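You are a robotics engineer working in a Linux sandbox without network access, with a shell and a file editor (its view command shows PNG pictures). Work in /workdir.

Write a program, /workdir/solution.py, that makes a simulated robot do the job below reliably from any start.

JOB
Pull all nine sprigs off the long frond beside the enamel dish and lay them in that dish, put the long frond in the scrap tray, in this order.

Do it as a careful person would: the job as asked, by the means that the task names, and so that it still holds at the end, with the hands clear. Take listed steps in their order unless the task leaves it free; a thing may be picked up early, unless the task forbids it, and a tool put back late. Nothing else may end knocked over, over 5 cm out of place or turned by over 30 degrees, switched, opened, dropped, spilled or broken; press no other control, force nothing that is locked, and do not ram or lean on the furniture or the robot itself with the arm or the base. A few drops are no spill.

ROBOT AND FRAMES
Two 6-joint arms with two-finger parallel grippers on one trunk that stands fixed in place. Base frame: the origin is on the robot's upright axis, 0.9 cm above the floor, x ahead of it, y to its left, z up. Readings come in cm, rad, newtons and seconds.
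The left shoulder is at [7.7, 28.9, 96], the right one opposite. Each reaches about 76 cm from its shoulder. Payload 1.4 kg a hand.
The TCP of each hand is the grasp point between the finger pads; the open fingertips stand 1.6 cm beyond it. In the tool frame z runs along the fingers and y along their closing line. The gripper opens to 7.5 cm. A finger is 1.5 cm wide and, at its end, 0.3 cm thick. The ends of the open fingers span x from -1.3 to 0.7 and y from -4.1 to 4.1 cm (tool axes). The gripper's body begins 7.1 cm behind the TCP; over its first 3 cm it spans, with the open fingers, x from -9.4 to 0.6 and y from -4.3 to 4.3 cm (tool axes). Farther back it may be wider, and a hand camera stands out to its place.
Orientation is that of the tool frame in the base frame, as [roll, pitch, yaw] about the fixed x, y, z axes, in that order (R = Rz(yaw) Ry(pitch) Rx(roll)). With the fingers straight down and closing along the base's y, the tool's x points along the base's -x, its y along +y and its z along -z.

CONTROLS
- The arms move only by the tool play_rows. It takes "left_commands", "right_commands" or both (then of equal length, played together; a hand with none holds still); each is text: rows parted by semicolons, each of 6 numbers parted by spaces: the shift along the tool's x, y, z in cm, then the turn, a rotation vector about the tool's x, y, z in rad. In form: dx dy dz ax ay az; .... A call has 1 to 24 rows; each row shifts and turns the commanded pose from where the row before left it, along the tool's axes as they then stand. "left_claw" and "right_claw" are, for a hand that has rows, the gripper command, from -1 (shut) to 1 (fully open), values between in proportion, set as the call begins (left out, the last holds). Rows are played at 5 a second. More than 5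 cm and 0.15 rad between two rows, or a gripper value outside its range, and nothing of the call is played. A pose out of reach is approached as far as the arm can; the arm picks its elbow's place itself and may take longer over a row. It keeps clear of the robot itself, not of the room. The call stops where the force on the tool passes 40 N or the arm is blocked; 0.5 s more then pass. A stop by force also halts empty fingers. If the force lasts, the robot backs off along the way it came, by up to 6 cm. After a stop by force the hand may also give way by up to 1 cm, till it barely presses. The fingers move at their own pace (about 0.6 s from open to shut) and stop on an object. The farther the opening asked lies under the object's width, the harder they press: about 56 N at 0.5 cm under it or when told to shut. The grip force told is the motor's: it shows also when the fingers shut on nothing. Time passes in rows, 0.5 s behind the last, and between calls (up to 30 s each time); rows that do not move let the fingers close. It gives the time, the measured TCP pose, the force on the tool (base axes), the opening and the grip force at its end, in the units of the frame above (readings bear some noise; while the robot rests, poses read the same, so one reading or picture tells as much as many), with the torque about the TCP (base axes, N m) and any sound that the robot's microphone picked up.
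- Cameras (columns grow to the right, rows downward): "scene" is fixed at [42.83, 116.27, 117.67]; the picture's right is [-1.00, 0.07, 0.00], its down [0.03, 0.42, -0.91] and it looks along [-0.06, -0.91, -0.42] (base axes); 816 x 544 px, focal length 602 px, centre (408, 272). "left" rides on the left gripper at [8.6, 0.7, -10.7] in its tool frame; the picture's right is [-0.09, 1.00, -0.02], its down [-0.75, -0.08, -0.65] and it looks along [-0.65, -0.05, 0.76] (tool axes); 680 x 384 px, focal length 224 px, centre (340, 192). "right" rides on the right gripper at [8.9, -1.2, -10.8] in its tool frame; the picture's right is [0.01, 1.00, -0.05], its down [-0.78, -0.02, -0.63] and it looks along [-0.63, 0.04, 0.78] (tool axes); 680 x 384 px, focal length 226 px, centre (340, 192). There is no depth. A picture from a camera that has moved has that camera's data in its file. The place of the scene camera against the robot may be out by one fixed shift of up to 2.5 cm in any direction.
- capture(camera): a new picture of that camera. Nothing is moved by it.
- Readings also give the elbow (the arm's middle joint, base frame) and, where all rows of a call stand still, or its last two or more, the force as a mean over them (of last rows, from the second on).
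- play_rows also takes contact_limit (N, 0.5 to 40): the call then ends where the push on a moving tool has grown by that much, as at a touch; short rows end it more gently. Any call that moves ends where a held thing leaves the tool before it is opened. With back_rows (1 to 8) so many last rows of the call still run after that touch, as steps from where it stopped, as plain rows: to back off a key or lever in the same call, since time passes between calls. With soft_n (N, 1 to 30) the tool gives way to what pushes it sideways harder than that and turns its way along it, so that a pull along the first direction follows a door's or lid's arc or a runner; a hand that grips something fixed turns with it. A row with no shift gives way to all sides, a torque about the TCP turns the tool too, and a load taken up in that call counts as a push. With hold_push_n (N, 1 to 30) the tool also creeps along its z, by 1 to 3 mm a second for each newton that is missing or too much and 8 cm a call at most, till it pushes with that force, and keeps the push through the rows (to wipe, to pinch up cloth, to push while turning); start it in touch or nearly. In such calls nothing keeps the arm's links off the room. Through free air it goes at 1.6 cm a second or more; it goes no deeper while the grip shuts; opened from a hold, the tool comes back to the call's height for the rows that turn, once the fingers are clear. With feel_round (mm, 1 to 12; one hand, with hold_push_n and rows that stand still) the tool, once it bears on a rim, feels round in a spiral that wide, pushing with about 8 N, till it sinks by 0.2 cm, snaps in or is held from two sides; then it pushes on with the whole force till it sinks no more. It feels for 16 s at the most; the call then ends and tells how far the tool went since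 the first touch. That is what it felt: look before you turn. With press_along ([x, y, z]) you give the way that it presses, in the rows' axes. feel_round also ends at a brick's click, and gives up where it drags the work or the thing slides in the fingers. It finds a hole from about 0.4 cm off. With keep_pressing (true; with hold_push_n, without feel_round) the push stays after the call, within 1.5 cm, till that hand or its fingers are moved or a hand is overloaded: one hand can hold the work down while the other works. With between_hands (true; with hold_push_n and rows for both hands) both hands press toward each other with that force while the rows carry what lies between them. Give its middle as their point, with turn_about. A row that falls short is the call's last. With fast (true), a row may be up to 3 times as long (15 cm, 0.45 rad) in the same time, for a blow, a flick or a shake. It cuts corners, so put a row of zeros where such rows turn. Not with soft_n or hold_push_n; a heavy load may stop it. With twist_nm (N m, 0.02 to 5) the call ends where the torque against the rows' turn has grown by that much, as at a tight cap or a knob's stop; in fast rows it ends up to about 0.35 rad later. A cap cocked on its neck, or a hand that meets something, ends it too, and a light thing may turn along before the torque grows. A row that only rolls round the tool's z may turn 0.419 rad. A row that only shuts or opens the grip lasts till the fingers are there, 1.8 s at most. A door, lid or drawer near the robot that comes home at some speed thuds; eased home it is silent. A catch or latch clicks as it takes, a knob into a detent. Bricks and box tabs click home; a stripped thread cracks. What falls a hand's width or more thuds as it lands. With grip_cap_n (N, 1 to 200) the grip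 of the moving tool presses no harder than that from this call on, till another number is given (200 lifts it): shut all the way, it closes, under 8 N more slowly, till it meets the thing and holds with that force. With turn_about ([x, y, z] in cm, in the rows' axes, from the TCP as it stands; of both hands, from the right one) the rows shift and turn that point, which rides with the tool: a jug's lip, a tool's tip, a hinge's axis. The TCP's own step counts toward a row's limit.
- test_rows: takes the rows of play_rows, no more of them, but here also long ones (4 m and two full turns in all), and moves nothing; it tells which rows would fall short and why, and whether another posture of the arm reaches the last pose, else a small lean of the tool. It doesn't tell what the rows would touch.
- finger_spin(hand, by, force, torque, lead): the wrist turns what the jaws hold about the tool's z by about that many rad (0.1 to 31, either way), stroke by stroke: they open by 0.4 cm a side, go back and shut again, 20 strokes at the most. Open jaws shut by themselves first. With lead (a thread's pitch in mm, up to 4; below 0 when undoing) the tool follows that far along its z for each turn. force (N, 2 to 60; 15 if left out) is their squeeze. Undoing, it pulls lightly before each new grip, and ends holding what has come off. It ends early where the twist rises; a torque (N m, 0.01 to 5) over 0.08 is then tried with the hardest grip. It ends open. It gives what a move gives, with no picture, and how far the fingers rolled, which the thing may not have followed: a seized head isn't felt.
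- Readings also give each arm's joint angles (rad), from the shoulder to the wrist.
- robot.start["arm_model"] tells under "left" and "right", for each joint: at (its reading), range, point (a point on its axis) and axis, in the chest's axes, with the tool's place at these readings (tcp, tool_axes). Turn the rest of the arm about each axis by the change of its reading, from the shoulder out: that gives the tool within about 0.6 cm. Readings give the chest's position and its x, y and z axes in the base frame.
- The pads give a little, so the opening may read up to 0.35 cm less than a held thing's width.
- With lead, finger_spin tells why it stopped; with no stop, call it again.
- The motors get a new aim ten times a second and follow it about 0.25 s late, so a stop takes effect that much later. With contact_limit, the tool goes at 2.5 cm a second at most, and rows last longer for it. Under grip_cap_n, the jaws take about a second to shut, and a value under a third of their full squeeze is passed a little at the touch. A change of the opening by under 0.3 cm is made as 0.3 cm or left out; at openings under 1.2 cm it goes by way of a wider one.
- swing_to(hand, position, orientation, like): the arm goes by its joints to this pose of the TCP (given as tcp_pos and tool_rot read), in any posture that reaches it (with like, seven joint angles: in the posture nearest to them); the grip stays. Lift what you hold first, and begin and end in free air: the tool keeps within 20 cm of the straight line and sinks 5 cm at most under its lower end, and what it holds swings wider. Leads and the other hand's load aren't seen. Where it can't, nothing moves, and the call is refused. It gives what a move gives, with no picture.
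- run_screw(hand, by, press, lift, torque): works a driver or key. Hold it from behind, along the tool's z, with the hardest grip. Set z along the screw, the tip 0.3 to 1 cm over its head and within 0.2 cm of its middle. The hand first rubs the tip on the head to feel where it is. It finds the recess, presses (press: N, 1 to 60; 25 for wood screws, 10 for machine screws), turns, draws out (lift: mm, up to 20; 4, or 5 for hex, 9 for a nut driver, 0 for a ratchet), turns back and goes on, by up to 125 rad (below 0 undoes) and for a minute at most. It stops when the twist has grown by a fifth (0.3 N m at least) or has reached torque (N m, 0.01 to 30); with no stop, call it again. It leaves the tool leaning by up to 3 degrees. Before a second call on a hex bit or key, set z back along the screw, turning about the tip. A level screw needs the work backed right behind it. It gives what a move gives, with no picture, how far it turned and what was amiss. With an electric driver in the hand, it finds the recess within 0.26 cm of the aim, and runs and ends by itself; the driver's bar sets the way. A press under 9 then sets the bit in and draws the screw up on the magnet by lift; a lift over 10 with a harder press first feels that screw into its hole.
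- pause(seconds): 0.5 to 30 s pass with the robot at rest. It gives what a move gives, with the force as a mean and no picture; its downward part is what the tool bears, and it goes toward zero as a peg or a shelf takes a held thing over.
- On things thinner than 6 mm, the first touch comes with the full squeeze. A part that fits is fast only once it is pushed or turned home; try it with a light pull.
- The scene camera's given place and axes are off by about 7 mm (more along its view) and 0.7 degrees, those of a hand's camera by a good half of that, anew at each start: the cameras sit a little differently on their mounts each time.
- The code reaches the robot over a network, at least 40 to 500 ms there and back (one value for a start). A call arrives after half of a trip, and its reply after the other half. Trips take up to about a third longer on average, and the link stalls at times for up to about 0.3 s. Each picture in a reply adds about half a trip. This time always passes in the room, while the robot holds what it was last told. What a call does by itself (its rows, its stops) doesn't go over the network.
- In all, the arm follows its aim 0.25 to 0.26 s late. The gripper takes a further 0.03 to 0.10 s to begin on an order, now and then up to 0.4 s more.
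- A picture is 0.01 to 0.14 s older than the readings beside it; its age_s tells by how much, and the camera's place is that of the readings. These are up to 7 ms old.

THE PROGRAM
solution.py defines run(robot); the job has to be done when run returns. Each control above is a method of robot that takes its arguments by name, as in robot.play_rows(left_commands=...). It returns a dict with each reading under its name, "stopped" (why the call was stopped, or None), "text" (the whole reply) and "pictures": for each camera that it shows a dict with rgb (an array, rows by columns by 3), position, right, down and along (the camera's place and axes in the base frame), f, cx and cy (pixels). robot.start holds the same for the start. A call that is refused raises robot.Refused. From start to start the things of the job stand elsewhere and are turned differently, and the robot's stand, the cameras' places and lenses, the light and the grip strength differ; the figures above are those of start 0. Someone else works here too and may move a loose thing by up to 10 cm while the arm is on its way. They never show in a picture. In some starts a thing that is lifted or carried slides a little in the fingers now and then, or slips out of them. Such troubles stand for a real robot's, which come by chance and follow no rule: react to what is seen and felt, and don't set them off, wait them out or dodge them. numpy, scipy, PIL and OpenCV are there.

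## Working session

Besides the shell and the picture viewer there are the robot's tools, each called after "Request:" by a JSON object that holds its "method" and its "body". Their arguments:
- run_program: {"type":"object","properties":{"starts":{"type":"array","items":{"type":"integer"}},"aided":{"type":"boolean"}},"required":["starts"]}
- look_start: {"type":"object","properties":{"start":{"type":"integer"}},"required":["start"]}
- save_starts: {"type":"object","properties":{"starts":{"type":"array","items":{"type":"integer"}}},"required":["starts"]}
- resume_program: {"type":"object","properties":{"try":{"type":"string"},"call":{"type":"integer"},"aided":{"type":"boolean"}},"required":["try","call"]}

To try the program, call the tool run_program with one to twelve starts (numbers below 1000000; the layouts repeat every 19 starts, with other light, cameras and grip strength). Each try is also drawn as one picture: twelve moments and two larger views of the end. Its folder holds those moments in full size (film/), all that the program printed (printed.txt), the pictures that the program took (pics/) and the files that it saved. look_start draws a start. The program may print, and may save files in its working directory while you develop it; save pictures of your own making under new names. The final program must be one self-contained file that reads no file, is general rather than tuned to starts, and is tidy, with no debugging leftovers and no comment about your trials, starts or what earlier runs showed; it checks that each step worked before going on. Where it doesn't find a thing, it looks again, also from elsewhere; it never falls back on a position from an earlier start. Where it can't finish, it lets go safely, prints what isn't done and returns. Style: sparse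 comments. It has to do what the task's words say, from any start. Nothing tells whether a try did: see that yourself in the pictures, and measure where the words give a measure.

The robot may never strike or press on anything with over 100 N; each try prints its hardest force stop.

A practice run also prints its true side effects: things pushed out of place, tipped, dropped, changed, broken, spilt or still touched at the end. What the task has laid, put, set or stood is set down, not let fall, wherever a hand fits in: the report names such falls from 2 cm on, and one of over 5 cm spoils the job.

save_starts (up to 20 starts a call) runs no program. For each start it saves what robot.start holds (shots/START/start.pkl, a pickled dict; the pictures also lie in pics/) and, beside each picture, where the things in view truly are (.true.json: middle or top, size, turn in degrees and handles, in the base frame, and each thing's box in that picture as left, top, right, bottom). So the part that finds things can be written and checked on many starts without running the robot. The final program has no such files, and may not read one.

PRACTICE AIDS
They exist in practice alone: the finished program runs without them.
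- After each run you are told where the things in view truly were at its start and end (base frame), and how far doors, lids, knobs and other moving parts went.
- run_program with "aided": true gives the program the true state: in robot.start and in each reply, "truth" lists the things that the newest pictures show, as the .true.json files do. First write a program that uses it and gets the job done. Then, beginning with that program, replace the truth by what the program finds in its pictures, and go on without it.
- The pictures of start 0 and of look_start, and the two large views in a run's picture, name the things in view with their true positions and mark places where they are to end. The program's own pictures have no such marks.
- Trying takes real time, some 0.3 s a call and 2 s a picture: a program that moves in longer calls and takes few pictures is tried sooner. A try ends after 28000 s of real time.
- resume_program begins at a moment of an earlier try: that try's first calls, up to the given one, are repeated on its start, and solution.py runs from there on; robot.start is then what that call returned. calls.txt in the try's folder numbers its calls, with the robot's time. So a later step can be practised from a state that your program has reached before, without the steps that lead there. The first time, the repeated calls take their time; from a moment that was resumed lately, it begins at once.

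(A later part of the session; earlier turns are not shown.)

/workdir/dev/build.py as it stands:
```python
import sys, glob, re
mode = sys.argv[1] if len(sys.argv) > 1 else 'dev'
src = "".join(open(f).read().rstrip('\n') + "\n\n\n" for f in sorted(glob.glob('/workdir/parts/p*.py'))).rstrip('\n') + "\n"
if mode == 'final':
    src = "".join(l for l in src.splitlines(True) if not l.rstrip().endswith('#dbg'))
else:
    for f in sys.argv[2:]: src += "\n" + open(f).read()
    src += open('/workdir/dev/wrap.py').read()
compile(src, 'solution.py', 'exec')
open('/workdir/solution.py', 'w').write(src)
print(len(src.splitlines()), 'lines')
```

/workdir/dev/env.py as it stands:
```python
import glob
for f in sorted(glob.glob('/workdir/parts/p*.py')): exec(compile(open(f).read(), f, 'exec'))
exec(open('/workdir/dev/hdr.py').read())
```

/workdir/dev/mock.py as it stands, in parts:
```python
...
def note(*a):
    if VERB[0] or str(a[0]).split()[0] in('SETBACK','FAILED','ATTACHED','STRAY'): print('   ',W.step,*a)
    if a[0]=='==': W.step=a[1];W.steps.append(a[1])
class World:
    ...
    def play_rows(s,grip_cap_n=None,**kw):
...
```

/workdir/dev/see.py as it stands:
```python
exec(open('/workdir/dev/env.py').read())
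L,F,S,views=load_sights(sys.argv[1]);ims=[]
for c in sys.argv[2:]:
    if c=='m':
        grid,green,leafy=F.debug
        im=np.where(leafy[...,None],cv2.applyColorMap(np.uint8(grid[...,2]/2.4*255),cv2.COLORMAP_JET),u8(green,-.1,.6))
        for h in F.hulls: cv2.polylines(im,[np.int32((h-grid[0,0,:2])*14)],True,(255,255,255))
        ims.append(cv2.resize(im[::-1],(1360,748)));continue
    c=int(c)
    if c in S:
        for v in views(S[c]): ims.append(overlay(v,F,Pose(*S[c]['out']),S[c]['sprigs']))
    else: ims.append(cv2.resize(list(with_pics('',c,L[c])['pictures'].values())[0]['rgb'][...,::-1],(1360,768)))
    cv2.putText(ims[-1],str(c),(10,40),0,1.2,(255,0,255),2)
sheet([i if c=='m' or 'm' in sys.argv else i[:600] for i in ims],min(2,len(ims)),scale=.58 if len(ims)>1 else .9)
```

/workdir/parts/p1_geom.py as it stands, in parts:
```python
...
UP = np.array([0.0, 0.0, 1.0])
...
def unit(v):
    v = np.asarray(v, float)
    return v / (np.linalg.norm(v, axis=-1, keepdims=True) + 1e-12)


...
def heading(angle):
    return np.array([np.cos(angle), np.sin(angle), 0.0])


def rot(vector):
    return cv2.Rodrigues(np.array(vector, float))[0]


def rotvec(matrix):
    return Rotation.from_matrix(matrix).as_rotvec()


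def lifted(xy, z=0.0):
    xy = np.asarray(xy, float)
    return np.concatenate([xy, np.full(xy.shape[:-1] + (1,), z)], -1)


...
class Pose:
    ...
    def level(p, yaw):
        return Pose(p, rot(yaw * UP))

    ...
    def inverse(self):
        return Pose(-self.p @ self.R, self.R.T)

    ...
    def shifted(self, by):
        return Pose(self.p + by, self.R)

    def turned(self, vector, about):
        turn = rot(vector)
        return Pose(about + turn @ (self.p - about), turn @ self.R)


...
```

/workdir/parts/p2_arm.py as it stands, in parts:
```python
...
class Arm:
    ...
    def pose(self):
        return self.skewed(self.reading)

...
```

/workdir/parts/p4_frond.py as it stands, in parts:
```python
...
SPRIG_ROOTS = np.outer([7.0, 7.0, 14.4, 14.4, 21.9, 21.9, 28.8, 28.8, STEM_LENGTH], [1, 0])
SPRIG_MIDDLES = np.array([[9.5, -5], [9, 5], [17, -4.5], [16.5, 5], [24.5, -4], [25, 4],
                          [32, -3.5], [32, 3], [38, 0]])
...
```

```bash
cd /workdir; for r in runs/013*; do grep -e slow -e cap $r/notes.txt | cut -c1-260; tail -n 3 $r/printed.txt | cut -c1-200; done
```

```text
[9 15s] slow 1 [(10.9, 7.51, 0.0), (14.1, 4.15, 2.5), (15.2, 4.15, 2.1)]
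[13 20s] cap 7 [(16.9, 3.71, 5.5), (18.1, 3.71, 5.1), (19.3, 3.71, 5.2), (20.5, 3.71, 5.9)]
[9 14s] slow 3 [(9.3, 7.49, 0.1), (12.4, 3.9, 2.5), (13.5, 3.9, 3.3)]
[13 18s] cap 28 [(14.6, 3.9, 3.4), (15.8, 3.31, 10.5), (16.9, 2.5, 16.9), (18.0, 1.83, 21.0)]
[9 14s] slow 1 [(9.9, 7.5, 0.0), (13.1, 4.26, 1.0), (14.2, 4.26, 1.0)]
[13 19s] cap 56 [(15.7, 3.9, 3.1), (16.9, 2.71, 23.4), (17.9, 1.55, 53.0), (18.9, 1.54, 56.3)]
[8 14s] slow 1.5 [(10.0, 7.49, 0.0), (13.2, 4.15, 1.4), (14.5, 4.15, 1.8)]
[12 20s] cap 10 [(16.2, 3.65, 7.1), (17.4, 3.65, 7.2), (18.7, 3.65, 7.9), (19.9, 3.65, 7.3)]
[8 14s] slow 2 [(9.6, 7.5, 0.1), (12.9, 3.92, 3.8), (14.0, 3.9, 3.5)]
[12 19s] cap 14 [(15.1, 3.9, 3.3), (16.7, 3.65, 6.9), (17.8, 3.41, 9.9), (18.9, 3.17, 10.4)]
[8 14s] slow 1 [(9.4, 7.5, 0.0), (13.0, 4.01, 2.5), (14.1, 4.01, 2.5)]
[12 19s] cap 19 [(15.6, 3.64, 6.9), (16.7, 3.47, 13.3), (17.8, 3.16, 12.9), (19.2, 2.91, 14.5)]
```

```bash
cd /workdir; cat > dev/e8.py <<'E'
def run(robot):
    S = {}
    def tool(r): return Pose(r['left_tcp_pos'], Rotation.from_euler('xyz', r['left_tool_rot']).as_matrix())
    def play(rows=(np.zeros(6),), **kw):
        S['r'] = r = robot.play_rows(left_commands=';'.join(' '.join(f'{v:.5f}' for v in row) for row in rows), **kw)
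        return r
    def go(pose, n=1):
        a = S['cmd']; S['cmd'] = pose
        path = [Pose(a.p + k * (pose.p - a.p), a.R @ rot(k * rotvec(a.R.T @ pose.R))) for k in np.linspace(0, 1, n + 1)]
        return play([np.r_[(b.p - a.p) @ a.R, rotvec(a.R.T @ b.R)] for a, b in itertools.pairwise(path)])
    r = play(); home = S['cmd'] = tool(r)
    f = TRUTH['long frond']; a = np.radians(f['yaw']); P = Pose.level(np.array(f['centre']) - 16.5*heading(a) - .3*UP, a)
    k = np.linalg.norm(SPRIG_MIDDLES - P.inverse(home.p)[:2], axis=1).argmin()
    key = min((t for t in TRUTH if isinstance(t, tuple)), key=lambda t: np.linalg.norm(TRUTH[t]['centre'] - home.p))
    root = P(lifted(SPRIG_ROOTS[k], .3)); axis = P.R @ lifted(unit(SPRIG_MIDDLES[k] - SPRIG_ROOTS[k]))
    q0 = np.array(r['right_tcp_pos'])
    def show(tag):
        r = S['r']; s = TRUTH[key]; f = TRUTH['long frond']; heard = ''.join(l[6:] for l in r['text'].splitlines() if l.startswith('heard'))
        note(tag, 'w', r['left_gripper_width'], r['left_gripper_force'], 'F', np.array(r['left_contact_force']), 'T', np.array(r['left_torque']), 'R', r['right_tcp_pos'] - q0, 'spr', s['yaw'], s['tilt'], 'stem', f['yaw'], f['tilt'], heard)
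        return heard
    def close():
        w = 4.7
        for _ in range(6):
            r = play(left_claw=2 * w / 7.5 - 1, grip_cap_n=7.5); show(f'close {w:.2f}')
            if r['left_gripper_force'] > 3.3: break
            w -= .32
        play(); show('hold')
    close()
    side = np.sign(SPRIG_MIDDLES[k, 1]) or 1
    moves = {'yaw back': lambda s: home.turned(side * .4 * s * UP, root), 'twist': lambda s: home.turned(.4 * s * axis, root),
             'pitch': lambda s: home.turned(.4 * s * np.cross(axis, UP), root), 'pull': lambda s: home.shifted(5 * s * axis),
             'yaw fwd': lambda s: home.turned(-side * .4 * s * UP, root), 'down': lambda s: home.shifted(-2 * s * UP)}
    for name, move in moves.items():
        for s in np.linspace(0, 1, 9)[1:]:
            go(move(s))
            if 'pop' in show(f'{name} {s:.2f}'): break
        go(home, 5); h = show('back')
        if 'snap' not in h:
            go(home.shifted(-1.0 * axis), 2); h = show('push'); go(home); h += show('home')
        if 'snap' not in h:
            play(left_claw=2 * 4.5 / 7.5 - 1); show('loosen'); close()
E
python3 dev/build.py dev dev/e8.py
```

```text
1678 lines
```

Request:
{"method": "resume_program", "body": {"try": "015_start64", "call": 164, "aided": true}}

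```text
start 64: the program ran to its end; ended at 394 s after 121 calls; force stops 0; side effects: long frond is still touched; picture: runs/016_start64/film.png
truly, at the start (base frame, cm): enamel dish middle [45.2, 17.3, 77.1], turned 102.0 degrees; leafy sprig middle [51.1, -30.1, 76.5], turned 99.0 degrees; leafy sprig middle [42.4, -32.0, 76.5], turned 99.0 degrees; leafy sprig middle [49.4, -22.8, 76.5], turned 99.0 degrees; leafy sprig middle [41.3, -24.4, 76.5], turned 99.0 degrees; leafy sprig middle [47.9, -15.2, 76.5], turned 99.0 degrees; leafy sprig middle [40.8, -16.1, 76.5], turned 99.0 degrees; leafy sprig middle [46.7, -8.6, 76.5], turned 99.0 degrees; leafy sprig middle [40.2, -9.1, 76.5], turned 99.0 degrees; leafy sprig middle [42.2, -3.7, 76.5], turned 99.0 degrees; long frond middle [45.6, -23.6, 75.9], turned 99.0 degrees; scrap tray top [40.7, 60.4, 76.0], turned 90.0 degrees
truly, at the end (base frame, cm): enamel dish middle [45.2, 17.3, 77.1], turned 102.0 degrees; leafy sprig middle [50.3, -0.4, 81.0], turned 107.0 degrees; leafy sprig middle [41.8, -3.4, 81.0], turned 107.0 degrees; leafy sprig middle [47.6, 6.7, 81.0], turned 107.0 degrees; leafy sprig middle [39.8, 4.0, 81.0], turned 107.0 degrees; leafy sprig middle [44.2, 12.9, 76.9], turned 116.0 degrees; leafy sprig middle [44.0, 25.5, 77.1], turned 53.0 degrees; leafy sprig middle [46.3, 7.5, 76.9], turned 114.0 degrees; leafy sprig middle [48.0, 28.2, 76.9], turned 14.0 degrees; leafy sprig middle [38.7, 25.8, 76.9], turned 156.0 degrees; long frond middle [43.9, 5.4, 80.4], turned 107.0 degrees; scrap tray top [40.7, 60.4, 76.0], turned 90.0 degrees; large steel basin middle [82.0, -6.3, 83.0], turned 145.0 degrees; steel bowl middle [74.1, 32.3, 82.2], turned 117.0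 degrees
```

```bash
cd /workdir; cut -c1-175 runs/016_start64/notes.txt | sed -E 's/^\[[0-9]+ //; s/ +/ /g' | head -70
```

```text
257s] close 4.70 w 4.77 0.0 F [1. 0.7 0.4] T [ 0. -0.01 -0.01] R [0. 0. 0.] spr 107.0 0 stem 107.0 0 
259s] close 4.38 w 4.39 0.7 F [0. 0.1 0. ] T [0. 0.02 0.02] R [ 0.01 -0.01 0. ] spr 107.0 0 stem 107.0 0 
260s] close 4.06 w 3.99 2.2 F [-0.5 0.6 0.6] T [0.02 0.03 0.02] R [ 0.01 -0.01 0. ] spr 107.0 0 stem 107.0 0 
266s] close 3.74 w 3.89 3.0 F [-0.1 0.3 -0.3] T [ 0.02 0.07 -0.02] R [0.02 0.01 0.01] spr 107.0 0 stem 107.0 0 
272s] close 3.42 w 3.89 2.5 F [ 0.2 -0.6 -1.1] T [ 0.02 0.01 -0.01] R [0.02 0.01 0.01] spr 107.0 0 stem 107.0 0 
277s] close 3.10 w 3.89 3.2 F [-0.1 -1.2 0.7] T [ 0. 0.02 -0.02] R [0.02 0.01 0.01] spr 107.0 0 stem 107.0 0 
278s] hold w 3.89 3.0 F [ 0.6 -0.6 0.2] T [-0.03 0.03 0. ] R [0.02 0.01 0.01] spr 107.0 0 stem 107.0 0 
279s] yaw back 0.12 w 3.89 3.1 F [-0.1 0.7 -0.1] T [0.03 0.09 0.17] R [0.02 0.02 0.01] spr 107.0 0 stem 107.0 0 
280s] yaw back 0.25 w 3.89 3.2 F [-1.3 1.7 -0.5] T [-0.04 0.03 0.17] R [0.02 0.01 0.01] spr 107.0 0 stem 107.0 0 
281s] yaw back 0.38 w 3.89 3.2 F [-2.8 1.8 0.1] T [-0.02 0. 0.14] R [0.03 0. 0. ] spr 107.0 0 stem 107.0 0 
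282s] yaw back 0.50 w 3.89 4.1 F [-1. 0.9 -0.3] T [0.03 0.04 0.18] R [ 0.05 -0.03 -0.01] spr 106.0 0 stem 107.0 0 
283s] yaw back 0.62 w 3.89 4.2 F [1.2 2. 0.9] T [-0.05 0.11 0.12] R [ 0.05 -0.05 -0.02] spr 106.0 0 stem 107.0 0 
284s] yaw back 0.75 w 3.89 4.2 F [-1.6 -0.1 -0.7] T [0.02 0.07 0.18] R [ 0.05 -0.09 -0.04] spr 106.0 0 stem 107.0 0 
285s] HEARD play_rows heard: pop
285s] yaw back 0.88 w 3.84 4.3 F [-0.2 1.2 0.5] T [-0.01 0. 0. ] R [ 0.04 -0.1 -0.05] spr 99.0 3 stem 107.0 0 pop
287s] back w 3.84 4.3 F [ 0.9 -0.1 -0.1] T [-0.01 0. 0.01] R [ 0.04 -0.11 -0.06] spr 116.0 8 stem 107.0 0 
288s] push w 3.84 4.2 F [0.8 0.1 0.7] T [-0.01 -0.02 -0.01] R [ 0.01 -0.12 -0.06] spr 116.0 7 stem 107.0 0 
289s] home w 3.84 4.4 F [-1.2 0.6 -0.5] T [-0.02 0. 0.04] R [ 0.01 -0.12 -0.06] spr 116.0 7 stem 107.0 0 
290s] loosen w 4.54 0.1 F [-0.3 -0.1 0.5] T [0. 0.01 0.03] R [ 0.01 -0.12 -0.06] spr 116.0 0 stem 107.0 0 
291s] close 4.70 w 4.54 0.1 F [-0.6 0.6 -0.5] T [0.01 0. 0.03] R [ 0.01 -0.12 -0.06] spr 116.0 0 stem 107.0 0 
292s] close 4.38 w 4.54 0.1 F [-0.3 0.4 -0.6] T [0.01 0.01 0. ] R [ 0.01 -0.12 -0.06] spr 116.0 0 stem 107.0 0 
293s] close 4.06 w 4.14 0.0 F [-0.3 -0.4 -0.6] T [-0.02 -0.01 -0.03] R [ 0.01 -0.12 -0.06] spr 116.0 0 stem 107.0 0 
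294s] close 3.74 w 3.84 0.0 F [ 0. -0.4 -0.8] T [ 0.02 0. -0.02] R [ 0.01 -0.12 -0.06] spr 116.0 0 stem 107.0 0 
295s] close 3.42 w 3.55 0.0 F [ 0.7 0.1 -0.4] T [-0.02 -0.01 -0.01] R [ 0.01 -0.12 -0.06] spr 116.0 0 stem 107.0 0 
296s] close 3.10 w 3.23 0.0 F [-0.1 0.5 0.1] T [ 0.01 -0.01 0.02] R [ 0.01 -0.12 -0.06] spr 116.0 0 stem 107.0 0 
297s] hold w 3.23 0.1 F [ 0.5 -1.1 -0.1] T [-0.02 0.06 0. ] R [ 0.01 -0.12 -0.06] spr 116.0 0 stem 107.0 0 
298s] twist 0.12 w 3.23 0.0 F [-1.3 0.7 -0.7] T [-0.04 -0.01 -0.02] R [ 0.01 -0.12 -0.06] spr 116.0 0 stem 107.0 0 
299s] twist 0.25 w 3.23 0.1 F [-1.4 0.5 -0.8] T [ 0. -0.03 -0.04] R [ 0.01 -0.12 -0.06] spr 116.0 0 stem 107.0 0 
300s] twist 0.38 w 3.23 0.0 F [-2.6 1.5 -1. ] T [-0.06 -0.02 0.01] R [ 0.02 -0.14 -0.06] spr 116.0 0 stem 107.0 0 
301s] twist 0.50 w 3.23 0.0 F [-1.7 0.4 -0.6] T [-0.03 -0.02 0.01] R [ 0.01 -0.12 -0.06] spr 116.0 0 stem 107.0 0 
302s] twist 0.62 w 3.23 0.0 F [-2.5 1. 0. ] T [-0.03 -0.04 -0.02] R [ 0.01 -0.12 -0.06] spr 116.0 0 stem 107.0 0 
303s] twist 0.75 w 3.23 0.0 F [-1.5 1.5 -0.2] T [-0.06 0. -0.01] R [ 0.02 -0.13 -0.06] spr 116.0 0 stem 107.0 0 
304s] twist 0.88 w 3.23 0.1 F [-3.8 1.8 0.2] T [-0.05 -0.05 -0.01] R [ 0.02 -0.14 -0.06] spr 116.0 0 stem 107.0 0 
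305s] twist 1.00 w 3.23 0.1 F [-2.8 1.5 0.2] T [-0.08 0. -0.01] R [ 0.04 -0.16 -0.07] spr 116.0 0 stem 107.0 0 
307s] back w 3.23 0.1 F [ 1.2 -0.7 0.7] T [0.02 0.02 0.01] R [ 0.02 -0.12 -0.08] spr 116.0 0 stem 107.0 0 
308s] push w 3.23 0.1 F [ 1.1 -1.1 -0.2] T [-0.03 -0.02 0. ] R [ 0.02 -0.12 -0.08] spr 116.0 0 stem 107.0 0 
309s] home w 3.23 0.0 F [-1. 0.3 1.3] T [-0.01 0.02 0. ] R [ 0.01 -0.11 -0.08] spr 116.0 0 stem 107.0 0 
310s] loosen w 4.54 0.1 F [-0.1 -0.4 0. ] T [ 0.01 0.01 -0.01] R [ 0.02 -0.12 -0.08] spr 116.0 0 stem 107.0 0 
311s] close 4.70 w 4.54 0.1 F [-0.2 0.5 -0.7] T [-0.01 -0.03 0.01] R [ 0.02 -0.12 -0.08] spr 116.0 0 stem 107.0 0 
312s] close 4.38 w 4.54 0.2 F [-0.6 -0.3 0.3] T [-0.02 0. 0. ] R [ 0.02 -0.12 -0.08] spr 116.0 0 stem 107.0 0 
312s] close 4.06 w 3.95 0.0 F [ 0.8 -0.8 -0.2] T [ 0.02 0.02 -0.01] R [ 0.02 -0.12 -0.08] spr 116.0 0 stem 107.0 0 
313s] close 3.74 w 3.55 0.1 F [1. 0.3 0.5] T [ 0. -0.01 -0.01] R [ 0.02 -0.12 -0.08] spr 116.0 0 stem 107.0 0 
314s] close 3.42 w 3.4 0.1 F [ 0.7 -0.9 -0.3] T [-0.02 0. 0.05] R [ 0.02 -0.12 -0.08] spr 116.0 0 stem 107.0 0 
316s] close 3.10 w 3.0 0.1 F [0. 0. 0.3] T [-0.01 0.06 -0.01] R [ 0.02 -0.12 -0.08] spr 116.0 0 stem 107.0 0 
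316s] hold w 3.0 0.0 F [ 0.2 0.6 -0.6] T [ 0.03 0.03 -0.01] R [ 0.02 -0.12 -0.08] spr 116.0 0 stem 107.0 0 
317s] pitch 0.12 w 3.0 0.1 F [ 0.5 -0.1 -1. ] T [-0.03 0.02 -0.06] R [ 0.03 -0.13 -0.08] spr 116.0 0 stem 107.0 0 
318s] pitch 0.25 w 3.0 0.0 F [-2.4 0.5 0. ] T [-0.05 -0.04 -0.03] R [ 0.02 -0.12 -0.08] spr 116.0 0 stem 107.0 0 
319s] pitch 0.38 w 3.0 0.0 F [-0.5 0.2 0. ] T [-0.04 -0.04 0.01] R [ 0.03 -0.13 -0.08] spr 116.0 0 stem 107.0 0 
320s] pitch 0.50 w 3.0 0.0 F [-0.1 -0.4 -0.2] T [-0.01 -0.02 0. ] R [ 0.02 -0.12 -0.08] spr 116.0 0 stem 107.0 0 
321s] pitch 0.62 w 3.0 0.0 F [ 0.8 -0.5 -0.4] T [-0.02 0. -0.02] R [ 0.02 -0.12 -0.08] spr 116.0 0 stem 107.0 0 
322s] pitch 0.75 w 3.0 0.1 F [ 2. -0.3 0.2] T [0.01 0.08 0.01] R [ 0.02 -0.12 -0.08] spr 116.0 0 stem 107.0 0 
323s] pitch 0.88 w 3.0 0.1 F [ 0.8 -0.7 0.4] T [-0.02 0.06 -0.03] R [ 0.02 -0.12 -0.08] spr 116.0 0 stem 107.0 0 
324s] pitch 1.00 w 3.0 0.1 F [ 0.8 -1.3 -0.2] T [ 0. 0.02 -0.02] R [ 0.02 -0.12 -0.08] spr 116.0 0 stem 107.0 0 
325s] back w 3.0 0.1 F [-1.5 0.3 -0.3] T [ 0.06 -0.01 0.03] R [ 0.01 -0.11 -0.08] spr 116.0 0 stem 107.0 0 
326s] push w 3.0 0.0 F [ 1.8 -2.5 0.2] T [-0.01 -0.02 0.02] R [ 0.02 -0.12 -0.08] spr 116.0 0 stem 107.0 0 
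327s] home w 3.0 0.0 F [-1.2 -0.2 -0.5] T [ 0.01 -0.02 0.02] R [ 0.02 -0.12 -0.08] spr 116.0 0 stem 107.0 0 
328s] loosen w 4.49 0.1 F [-1. 0.7 0.6] T [ 0.02 0.02 -0.01] R [ 0.02 -0.12 -0.08] spr 116.0 0 stem 107.0 0 
329s] close 4.70 w 4.81 0.0 F [ 0.6 -0.2 0.3] T [0.05 0.01 0.02] R [ 0.02 -0.12 -0.08] spr 116.0 0 stem 107.0 0 
330s] close 4.38 w 4.49 0.0 F [ 2.2 -0.5 0.7] T [0.02 0.06 0.01] R [ 0.02 -0.12 -0.08] spr 116.0 0 stem 107.0 0 
331s] close 4.06 w 4.2 0.0 F [-0.1 0.2 0.1] T [-0.01 0. 0. ] R [ 0.02 -0.12 -0.08] spr 116.0 0 stem 107.0 0 
332s] close 3.74 w 3.91 0.0 F [ 0.5 -0.4 0.4] T [ 0.01 -0.02 -0.02] R [ 0.02 -0.12 -0.08] spr 116.0 0 stem 107.0 0 
334s] close 3.42 w 3.34 0.1 F [-1.2 0.5 -0.5] T [ 0.01 0.01 -0.04] R [ 0.02 -0.12 -0.08] spr 116.0 0 stem 107.0 0 
335s] close 3.10 w 3.04 0.0 F [ 0. -0.1 -0.5] T [ 0.01 0.01 -0.02] R [ 0.02 -0.12 -0.08] spr 116.0 0 stem 107.0 0 
336s] hold w 3.04 0.0 F [-0.7 -0.5 -0.4] T [-0.04 -0.03 -0.03] R [ 0.02 -0.12 -0.08] spr 116.0 0 stem 107.0 0 
337s] pull 0.12 w 3.04 0.0 F [-0.2 -0.4 -0.3] T [-0.01 0.02 0.02] R [ 0.02 -0.12 -0.08] spr 116.0 0 stem 107.0 0 
338s] pull 0.25 w 3.04 0.1 F [-0.7 0.1 -0.1] T [-0.01 -0.01 0. ] R [ 0.02 -0.12 -0.08] spr 116.0 0 stem 107.0 0 
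339s] pull 0.38 w 3.04 0.0 F [-2.6 0.4 -0.5] T [-0.02 -0.05 0.01] R [ 0.02 -0.12 -0.08] spr 116.0 0 stem 107.0 0 
340s] pull 0.50 w 3.04 0.1 F [-1.1 0.6 0.1] T [ 0. -0.01 -0.02] R [ 0.02 -0.12 -0.08] spr 116.0 0 stem 107.0 0 
340s] pull 0.62 w 3.04 0.1 F [-2.4 0.8 0.6] T [ 0.02 -0.02 0.05] R [ 0.02 -0.12 -0.08] spr 116.0 0 stem 107.0 0 
341s] pull 0.75 w 3.04 0.0 F [-0.2 0.1 0.2] T [ 0. -0.01 -0.01] R [ 0.02 -0.12 -0.08] spr 116.0 0 stem 107.0 0 
```

```bash
cd /workdir; awk -F'[][ ]' '$2>=92 && $2<=128' runs/015_start70/notes.txt | cut -c1-170 | sed -E 's/ +/ /g'; python3 dev/see.py runs/015_start70 112 126 148 207; cp v/a.png v/b.png
sed -i "s/    for name, move in moves.items():/    for name, move in [(MOVE, moves[MOVE])]:/; /go(home, 5)/,\$d" dev/e8.py; cat >> dev/e8.py <<'E'
        play(); show('after'); go(S['cmd'].shifted(2 * axis + UP), 3); show('away')
MOVE = 'twist'
E
sed -i "s/grip_cap_n=7.5/grip_cap_n=CAP/; s/> 3.3: break/> HOLD: break/" dev/e8.py; echo "CAP, HOLD = 12, 3.8" >> dev/e8.py; python3 dev/build.py dev dev/e8.py
```

```text
[92 134s] sight 0.95 x [0.33 0.78 0.1 ] [ 2.4 0.3 -0.3] ERR [-1.9 -1.8 0.16] yaw -4.4 truetilt 2 tilt [-0.6 2.1]
[92 134s] leafiness [0.5 0.72 0.58 0.67 0.62 0.74 0.59 0.58 0. ]
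[92 134s] plan 7 3.18
[92 134s] MEET left [7] cost 2.88 at [-9. -0. 4.25] 80.05 tips [32.3 3.64 -0.35] -142.5 [-0.25 0. ] w 4.42 6.64
[97 142s] sight 0.87 x [-0.08 -1.15 -0.08] [-0.5 -0.6 -0.7] ERR [-0.88 -1.47 0.07] yaw -4.3 truetilt 1 tilt [0.1 0.2]
[97 142s] line_up 3.0 [ 0.95 -1.12 -0.28] [ 0.2 -0.2 -0.6]
[99 143s] sight 0.88 x [ 0.22 -0.18 -0.12] [-0.4 -0.2 0.4] ERR [-0.74 -1.28 -0. ] yaw -3.9 truetilt 1 tilt [ 0.4 -0.2]
[99 143s] line_up 3.0 [-0.27 -0.2 0.12] [ 0.3 -0.4 0.3]
[105 149s] sight 0.82 x [-0.25 -0.09 -0.07] [-0.2 0.1 0.2] ERR [-0.74 -1.54 -0.1 ] yaw -3.8 truetilt 1 tilt [ 0.3 -0.4]
[105 149s] line_up 0.0 [ 0.07 0.22 -0.2 ] [-0. -0. 0.2]
[108 152s] sight 0.81 x [-0.22 0.06 -0.04] [-0. 0.1 -0. ] ERR [-0.74 -1.75 -0.16] yaw -3.8 truetilt 1 tilt [ 0.2 -0.4]
[108 152s] line_up 0.0 [ 0.08 0.18 -0.18] [-0.1 0.1 0.1]
[111 154s] sight 0.83 x [-0.02 0.09 0.03] [-0.1 -0. -0. ] ERR [-0.8 -1.72 -0.07] yaw -4.0 truetilt 1 tilt [ 0.2 -0.6]
[111 154s] line_up 0.0 [ 0.01 0.16 -0.1 ] [-0.4 0.3 -0.3]
[112 154s] sight 0.82 x [-0.03 0.01 0. ] [ 0. 0.1 -0.1] ERR [-0.8 -1.75 -0.08] yaw -4.0 truetilt 1 tilt [ 0.2 -0.5]
[112 154s] line_up 0.0 [ 0.04 0.16 -0.13] [-0.5 0.3 -0.4]
[113 154s] sight 0.82 x [-0.02 0. 0.02] [ 0. 0.1 -0. ] ERR [-0.8 -1.76 -0.08] yaw -4.1 truetilt 1 tilt [ 0.1 -0.5]
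[113 154s] line_up 0.0 [ 0.05 0.16 -0.14] [-0.6 0.3 -0.4]
[113 154s] SETBACK the left hand didn't come into line
[114 159s] == pluck
[117 163s] sight 0.94 x [0.3 1.2 0.38] [1.1 0.9 0.2] ERR [-1.77 -1.96 0.16] yaw -3.8 truetilt 1 tilt [-1.1 0.7]
[117 163s] leafiness [0.49 0.72 0.6 0.67 0.63 0.74 0.58 0.57 0. ]
[117 163s] plan 7 3.19
[117 163s] MEET left [7] cost 2.88 at [-9. 0. 4.25] 80.05 tips [32.3 3.64 -0.35] -142.5 [-0.25 0. ] w 4.42 6.64
[121 170s] sight 0.87 x [-0.06 -0.99 -0.13] [-0.5 -0.7 -0.7] ERR [-0.88 -1.54 0.09] yaw -4.7 truetilt 1 tilt [0.2 0.1]
[121 170s] line_up 3.0 [ 0.5 -0.99 -0.32] [-0.2 -0.6 -0.7]
[123 172s] sight 0.87 x [ 0.21 -0.27 -0.14] [-0.4 -0.2 0.5] ERR [-0.7 -1.37 -0.01] yaw -4.2 truetilt 1 tilt [ 0.4 -0.2]
[123 172s] line_up 3.0 [-0.02 -0.19 0.12] [ 0.4 -0.3 0.1]
[126 174s] sight 0.81 x [-0.2 -0.09 -0.03] [-0.3 0.2 0. ] ERR [-0.66 -1.59 -0.1 ] yaw -4.2 truetilt 1 tilt [ 0.2 -0.5]
[126 174s] line_up 0.0 [ 0.2 0.05 -0.26] [ 0.1 -0.1 0.2]
[127 180s] HEARD play_rows heard: pop
[128 182s] SETBACK the fingers shut on no sprig
1676 lines
```

Request:
{"method": "resume_program", "body": {"try": "015_start64", "call": 164, "aided": true}}

```text
start 64: the program ran to its end; ended at 276 s after 18 calls; force stops 0; side effects: long sprig broken; long frond is still touched; long sprig is still touched; picture: runs/017_start64/film.png
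truly, at the start (base frame, cm): enamel dish middle [45.2, 17.3, 77.1], turned 102.0 degrees; leafy sprig middle [51.1, -30.1, 76.5], turned 99.0 degrees; leafy sprig middle [42.4, -32.0, 76.5], turned 99.0 degrees; leafy sprig middle [49.4, -22.8, 76.5], turned 99.0 degrees; leafy sprig middle [41.3, -24.4, 76.5], turned 99.0 degrees; leafy sprig middle [47.9, -15.2, 76.5], turned 99.0 degrees; leafy sprig middle [40.8, -16.1, 76.5], turned 99.0 degrees; leafy sprig middle [46.7, -8.6, 76.5], turned 99.0 degrees; leafy sprig middle [40.2, -9.1, 76.5], turned 99.0 degrees; leafy sprig middle [42.2, -3.7, 76.5], turned 99.0 degrees; long frond middle [45.6, -23.6, 75.9], turned 99.0 degrees; scrap tray top [40.7, 60.4, 76.0], turned 90.0 degrees
truly, at the end (base frame, cm): enamel dish middle [45.2, 17.3, 77.1], turned 102.0 degrees; leafy sprig middle [50.9, -0.2, 81.8], turned 105.0 degrees; leafy sprig middle [42.4, -2.9, 81.9], turned 105.0 degrees; leafy sprig middle [48.6, 7.0, 82.1], turned 105.0 degrees; leafy sprig middle [40.7, 4.6, 82.2], turned 105.0 degrees; leafy sprig middle [46.3, 14.4, 82.4], turned 105.0 degrees; leafy sprig middle [44.0, 25.5, 77.1], turned 53.0 degrees; leafy sprig middle [46.3, 7.5, 76.9], turned 114.0 degrees; leafy sprig middle [48.0, 28.2, 76.9], turned 14.0 degrees; leafy sprig middle [38.7, 25.8, 76.9], turned 156.0 degrees; long frond middle [44.8, 5.9, 81.5], turned 105.0 degrees; scrap tray top [40.7, 60.4, 76.0], turned 90.0 degrees; steel bowl middle [74.1, 32.3, 82.2], turned 117.0 degrees; large steel basin middle [82.0, -6.3, 83.0], turned 145.0 degrees
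```

```bash
cd /workdir; cut -c1-175 runs/017_start64/notes.txt | sed -E 's/^\[[0-9]+ //; s/ +/ /g' | head -70
```

```text
258s] close 4.70 w 4.64 0.4 F [-0.2 0.8 0.3] T [0.03 0.01 0.01] R [ 0.01 -0.01 0. ] spr 107.0 0 stem 107.0 0 
259s] close 4.38 w 4.24 0.5 F [ 0.4 -0.5 -1. ] T [0.08 0.04 0.01] R [ 0.02 -0.02 0. ] spr 107.0 0 stem 107.0 0 
261s] close 4.06 w 4.01 0.2 F [-1.4 0.7 -0.2] T [ 0. -0.06 0.01] R [ 0.02 -0.03 0. ] spr 107.0 0 stem 107.0 0 
262s] close 3.74 w 3.74 0.0 F [-0.5 -0.2 0.3] T [-0.02 0.02 -0.01] R [0.02 0. 0.01] spr 107.0 0 stem 107.0 0 
264s] close 3.42 w 3.44 0.0 F [-0.2 0.3 -0.5] T [-0.04 -0.01 0.02] R [0.01 0.01 0.01] spr 107.0 0 stem 107.0 0 
265s] close 3.10 w 3.17 4.8 F [-1.6 0.9 -0.5] T [0.03 0.01 0.01] R [0.01 0.01 0.01] spr 107.0 0 stem 107.0 0 
266s] hold w 3.17 4.6 F [ 0.2 -0.1 0.4] T [ 0.02 0.01 -0.01] R [0.01 0.01 0.01] spr 107.0 0 stem 107.0 0 
267s] twist 0.12 w 3.17 4.3 F [-1.3 0.2 0.5] T [-0.13 -0.09 -0.01] R [0.01 0.05 0.04] spr 107.0 1 stem 107.0 0 
268s] twist 0.25 w 3.15 4.7 F [-1.4 0. 0.1] T [-0.16 -0.1 0.01] R [0.01 0.04 0.06] spr 107.0 1 stem 107.0 1 
269s] twist 0.38 w 3.17 4.9 F [ 1. -0.4 0.5] T [-0.13 -0.09 0.05] R [0.09 0.05 0.13] spr 106.0 1 stem 106.0 1 
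270s] twist 0.50 w 3.17 5.4 F [-2.7 3.1 0.2] T [-0.18 -0.18 0.02] R [0.12 0.02 0.14] spr 106.0 1 stem 106.0 1 
271s] twist 0.62 w 3.19 6.0 F [-2.2 1.6 -0.1] T [-0.17 -0.12 0.05] R [0.14 0.01 0.14] spr 106.0 1 stem 106.0 1 
272s] FORCE left 3.19 6.3
272s] twist 0.75 w 3.19 6.3 F [-2.9 2.3 -0.2] T [-0.18 -0.18 0.01] R [0.14 0.01 0.14] spr 106.0 1 stem 106.0 1 
273s] FORCE left 3.21 6.6
273s] twist 0.88 w 3.21 6.6 F [0.3 1.1 0. ] T [-0.16 -0.12 0.04] R [ 0.15 -0.01 0.14] spr 106.0 2 stem 106.0 1 
274s] FORCE left 3.21 6.3
274s] twist 1.00 w 3.21 6.3 F [-0.3 1.8 0. ] T [-0.2 -0.13 0.09] R [ 0.16 -0.02 0.15] spr 105.0 2 stem 106.0 1 
275s] FORCE left 3.21 7.4
275s] after w 3.21 7.4 F [-2.3 0.8 -0.5] T [-0.16 -0.11 0.09] R [ 0.16 -0.02 0.15] spr 105.0 2 stem 106.0 1 
276s] FORCE left 3.21 7.8
276s] away w 3.21 7.8 F [-2.2 -0.7 -0.7] T [ 0.14 -0.02 0.12] R [0.29 0.23 0.38] spr 105.0 2 stem 105.0 2 
276s] cpu 0.09
```

View /workdir/v/b.png

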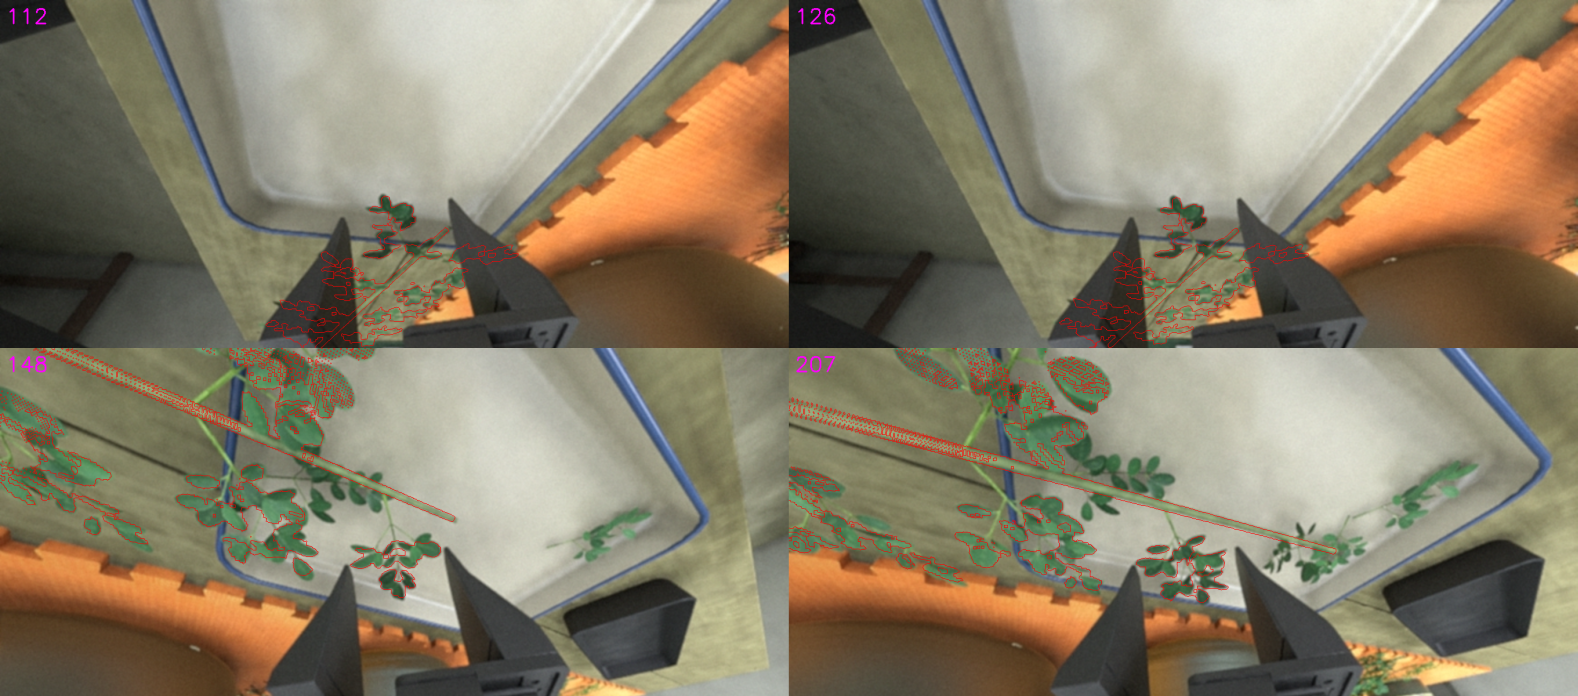

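```bash
cd /workdir; sed -i "s/^MOVE = .*/MOVE = 'pitch'/; s/^CAP, HOLD = .*/CAP, HOLD = 7.5, 2.5/" dev/e8.py; python3 dev/build.py dev dev/e8.py
```

```text
1676 lines
```

Request:
{"method": "resume_program", "body": {"try": "015_start64", "call": 164, "aided": true}}

```text
start 64: the program ran to its end; ended at 273 s after 16 calls; force stops 0; side effects: long frond is still touched; long sprig is still touched; picture: runs/018_start64/film.png
truly, at the start (base frame, cm): enamel dish middle [45.2, 17.3, 77.1], turned 102.0 degrees; leafy sprig middle [51.1, -30.1, 76.5], turned 99.0 degrees; leafy sprig middle [42.4, -32.0, 76.5], turned 99.0 degrees; leafy sprig middle [49.4, -22.8, 76.5], turned 99.0 degrees; leafy sprig middle [41.3, -24.4, 76.5], turned 99.0 degrees; leafy sprig middle [47.9, -15.2, 76.5], turned 99.0 degrees; leafy sprig middle [40.8, -16.1, 76.5], turned 99.0 degrees; leafy sprig middle [46.7, -8.6, 76.5], turned 99.0 degrees; leafy sprig middle [40.2, -9.1, 76.5], turned 99.0 degrees; leafy sprig middle [42.2, -3.7, 76.5], turned 99.0 degrees; long frond middle [45.6, -23.6, 75.9], turned 99.0 degrees; scrap tray top [40.7, 60.4, 76.0], turned 90.0 degrees
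truly, at the end (base frame, cm): enamel dish middle [45.2, 17.3, 77.1], turned 102.0 degrees; leafy sprig middle [50.2, -0.3, 81.0], turned 107.0 degrees; leafy sprig middle [41.8, -3.3, 81.0], turned 107.0 degrees; leafy sprig middle [47.6, 6.8, 81.0], turned 107.0 degrees; leafy sprig middle [39.7, 4.1, 81.0], turned 107.0 degrees; leafy sprig middle [46.4, 16.0, 82.9], turned 104.0 degrees; leafy sprig middle [44.0, 25.5, 77.1], turned 53.0 degrees; leafy sprig middle [46.3, 7.5, 76.9], turned 114.0 degrees; leafy sprig middle [48.0, 28.2, 76.9], turned 14.0 degrees; leafy sprig middle [38.7, 25.8, 76.9], turned 156.0 degrees; long frond middle [43.9, 5.5, 80.4], turned 107.0 degrees; scrap tray top [40.7, 60.4, 76.0], turned 90.0 degrees; steel bowl middle [74.1, 32.3, 82.2], turned 117.0 degrees; large steel basin middle [82.0, -6.3, 83.0], turned 145.0 degrees
```

```bash
cd /workdir; cut -c1-175 runs/018_start64/notes.txt | sed -E 's/^\[[0-9]+ //; s/ +/ /g' | head -70;  sed -i "s/^MOVE = .*/MOVE = 'lift'/; s/'down': lambda s: home.shifted(-2 \* s \* UP)/'lift': lambda s: home.shifted(5 * s * UP)/" dev/e8.py; python3 dev/build.py dev dev/e8.py
```

```text
258s] close 4.70 w 4.64 0.2 F [-0.3 0.5 0.5] T [0.05 0.02 0.01] R [ 0.01 -0.01 0. ] spr 107.0 0 stem 107.0 0 
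259s] close 4.38 w 4.24 0.5 F [ 0.4 -0.5 -1. ] T [0.08 0.04 0.01] R [ 0.02 -0.02 0. ] spr 107.0 0 stem 107.0 0 
261s] HEARD play_rows heard: pop
261s] close 4.06 w 4.03 0.1 F [-1.2 0.5 -0.4] T [ 0.02 -0.07 0. ] R [ 0.02 -0.05 -0.04] spr 110.0 33 stem 107.0 0 pop
262s] close 3.74 w 3.97 3.4 F [-0.1 -0.3 0.2] T [-0.01 0.03 -0.02] R [ 0.06 -0.06 -0.07] spr 103.0 12 stem 107.0 0 
263s] hold w 3.97 3.5 F [-0.1 0.2 -0.5] T [-0.04 0. 0.02] R [ 0.06 -0.06 -0.07] spr 103.0 12 stem 107.0 0 
264s] pitch 0.12 w 3.97 3.6 F [ 0.7 -0.5 -0.6] T [0.03 0.03 0.01] R [ 0.06 -0.06 -0.07] spr 103.0 14 stem 107.0 0 
265s] pitch 0.25 w 3.97 3.4 F [0.8 0.4 0.1] T [ 0.01 0.01 -0.01] R [ 0.06 -0.06 -0.07] spr 103.0 16 stem 107.0 0 
266s] pitch 0.38 w 3.97 3.4 F [ 1.1 -1.6 0.3] T [-0.01 0.02 -0.03] R [ 0.06 -0.06 -0.07] spr 103.0 19 stem 107.0 0 
267s] pitch 0.50 w 3.97 3.6 F [ 0.8 -1.2 0.1] T [-0.01 -0.01 0. ] R [ 0.06 -0.06 -0.07] spr 103.0 22 stem 107.0 0 
268s] pitch 0.62 w 3.97 3.7 F [ 1.4 -0.4 -1.4] T [0.01 0.01 0.02] R [ 0.06 -0.05 -0.07] spr 103.0 24 stem 107.0 0 
269s] pitch 0.75 w 3.97 3.1 F [-0.2 1.3 0.1] T [ 0.01 0.02 -0.01] R [ 0.06 -0.06 -0.07] spr 103.0 27 stem 107.0 0 
270s] pitch 0.88 w 3.97 3.1 F [ 0.1 -0.5 0.4] T [-0.02 0.01 -0.03] R [ 0.06 -0.06 -0.07] spr 103.0 30 stem 107.0 0 
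270s] pitch 1.00 w 3.97 4.0 F [ 0.8 -1. -0.2] T [0.02 0.03 0.01] R [ 0.06 -0.06 -0.07] spr 104.0 33 stem 107.0 0 
271s] after w 3.97 3.5 F [ 0.1 -0.3 0.7] T [-0.01 0.01 0. ] R [ 0.06 -0.06 -0.07] spr 104.0 33 stem 107.0 0 
273s] away w 3.97 3.6 F [0.2 0.3 0. ] T [-0.01 0. 0. ] R [ 0.06 -0.06 -0.07] spr 104.0 33 stem 107.0 0 
273s] cpu 0.08
1676 lines
```

Request:
{"method": "resume_program", "body": {"try": "015_start64", "call": 164, "aided": true}}

```text
start 64: the program ran to its end; ended at 273 s after 16 calls; force stops 0; side effects: long frond is still touched; long sprig is still touched; picture: runs/019_start64/film.png
truly, at the start (base frame, cm): enamel dish middle [45.2, 17.3, 77.1], turned 102.0 degrees; leafy sprig middle [51.1, -30.1, 76.5], turned 99.0 degrees; leafy sprig middle [42.4, -32.0, 76.5], turned 99.0 degrees; leafy sprig middle [49.4, -22.8, 76.5], turned 99.0 degrees; leafy sprig middle [41.3, -24.4, 76.5], turned 99.0 degrees; leafy sprig middle [47.9, -15.2, 76.5], turned 99.0 degrees; leafy sprig middle [40.8, -16.1, 76.5], turned 99.0 degrees; leafy sprig middle [46.7, -8.6, 76.5], turned 99.0 degrees; leafy sprig middle [40.2, -9.1, 76.5], turned 99.0 degrees; leafy sprig middle [42.2, -3.7, 76.5], turned 99.0 degrees; long frond middle [45.6, -23.6, 75.9], turned 99.0 degrees; scrap tray top [40.7, 60.4, 76.0], turned 90.0 degrees
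truly, at the end (base frame, cm): enamel dish middle [45.2, 17.3, 77.1], turned 102.0 degrees; leafy sprig middle [50.2, -0.3, 81.0], turned 107.0 degrees; leafy sprig middle [41.8, -3.3, 81.0], turned 107.0 degrees; leafy sprig middle [47.6, 6.8, 81.0], turned 107.0 degrees; leafy sprig middle [39.7, 4.1, 81.0], turned 107.0 degrees; leafy sprig middle [47.0, 16.2, 86.5], turned 103.0 degrees; leafy sprig middle [44.0, 25.5, 77.1], turned 53.0 degrees; leafy sprig middle [46.3, 7.5, 76.9], turned 114.0 degrees; leafy sprig middle [48.0, 28.2, 76.9], turned 14.0 degrees; leafy sprig middle [38.7, 25.8, 76.9], turned 156.0 degrees; long frond middle [43.9, 5.5, 80.4], turned 107.0 degrees; scrap tray top [40.7, 60.4, 76.0], turned 90.0 degrees; steel bowl middle [74.1, 32.3, 82.2], turned 117.0 degrees; large steel basin middle [82.0, -6.3, 83.0], turned 145.0 degrees
```

```bash
cd /workdir; cut -c1-175 runs/019_start64/notes.txt | sed -E 's/^\[[0-9]+ //; s/ +/ /g' | head -70
```

```text
258s] close 4.70 w 4.64 0.2 F [-0.3 0.5 0.5] T [0.05 0.02 0.01] R [ 0.01 -0.01 0. ] spr 107.0 0 stem 107.0 0 
259s] close 4.38 w 4.24 0.5 F [ 0.4 -0.5 -1. ] T [0.08 0.04 0.01] R [ 0.02 -0.02 0. ] spr 107.0 0 stem 107.0 0 
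261s] HEARD play_rows heard: pop
261s] close 4.06 w 4.03 0.1 F [-1.2 0.5 -0.4] T [ 0.02 -0.07 0. ] R [ 0.02 -0.05 -0.04] spr 110.0 33 stem 107.0 0 pop
262s] close 3.74 w 3.97 3.4 F [-0.1 -0.3 0.2] T [-0.01 0.03 -0.02] R [ 0.06 -0.06 -0.07] spr 103.0 12 stem 107.0 0 
263s] hold w 3.97 3.5 F [-0.1 0.2 -0.5] T [-0.04 0. 0.02] R [ 0.06 -0.06 -0.07] spr 103.0 12 stem 107.0 0 
264s] lift 0.12 w 3.97 3.6 F [-0.5 -0.1 -0.9] T [0.02 0.01 0.02] R [ 0.06 -0.06 -0.07] spr 103.0 12 stem 107.0 0 
265s] lift 0.25 w 3.97 3.7 F [ 0.3 -0.5 -0.1] T [-0.01 0.02 0.01] R [ 0.06 -0.06 -0.07] spr 103.0 12 stem 107.0 0 
266s] lift 0.38 w 3.97 3.5 F [ 0. -0.1 0.5] T [0. 0.01 0. ] R [ 0.06 -0.06 -0.07] spr 103.0 12 stem 107.0 0 
267s] lift 0.50 w 3.97 3.4 F [-0.4 -0.4 -0.2] T [-0.04 -0.03 0. ] R [ 0.06 -0.06 -0.07] spr 103.0 12 stem 107.0 0 
268s] lift 0.62 w 3.97 3.9 F [-0.6 0.8 -1.9] T [ 0.02 -0.02 0. ] R [ 0.06 -0.06 -0.07] spr 103.0 12 stem 107.0 0 
269s] lift 0.75 w 3.97 3.3 F [ 0. -0.1 -0.5] T [-0.05 -0.02 0.03] R [ 0.06 -0.06 -0.07] spr 103.0 12 stem 107.0 0 
270s] lift 0.88 w 3.97 3.7 F [-0.5 0.6 -0.8] T [0.02 0. 0.02] R [ 0.06 -0.06 -0.07] spr 103.0 12 stem 107.0 0 
270s] lift 1.00 w 3.97 3.1 F [-2.5 0.5 0. ] T [ 0. -0.02 0.04] R [ 0.06 -0.06 -0.07] spr 103.0 12 stem 107.0 0 
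271s] after w 3.97 3.5 F [-0.5 0. 0.5] T [-0.01 -0.01 0. ] R [ 0.06 -0.06 -0.07] spr 103.0 12 stem 107.0 0 
273s] away w 3.97 3.6 F [-1. 0.5 0.4] T [ 0. -0.05 0. ] R [ 0.06 -0.06 -0.07] spr 103.0 13 stem 107.0 0 
273s] cpu 0.08
```

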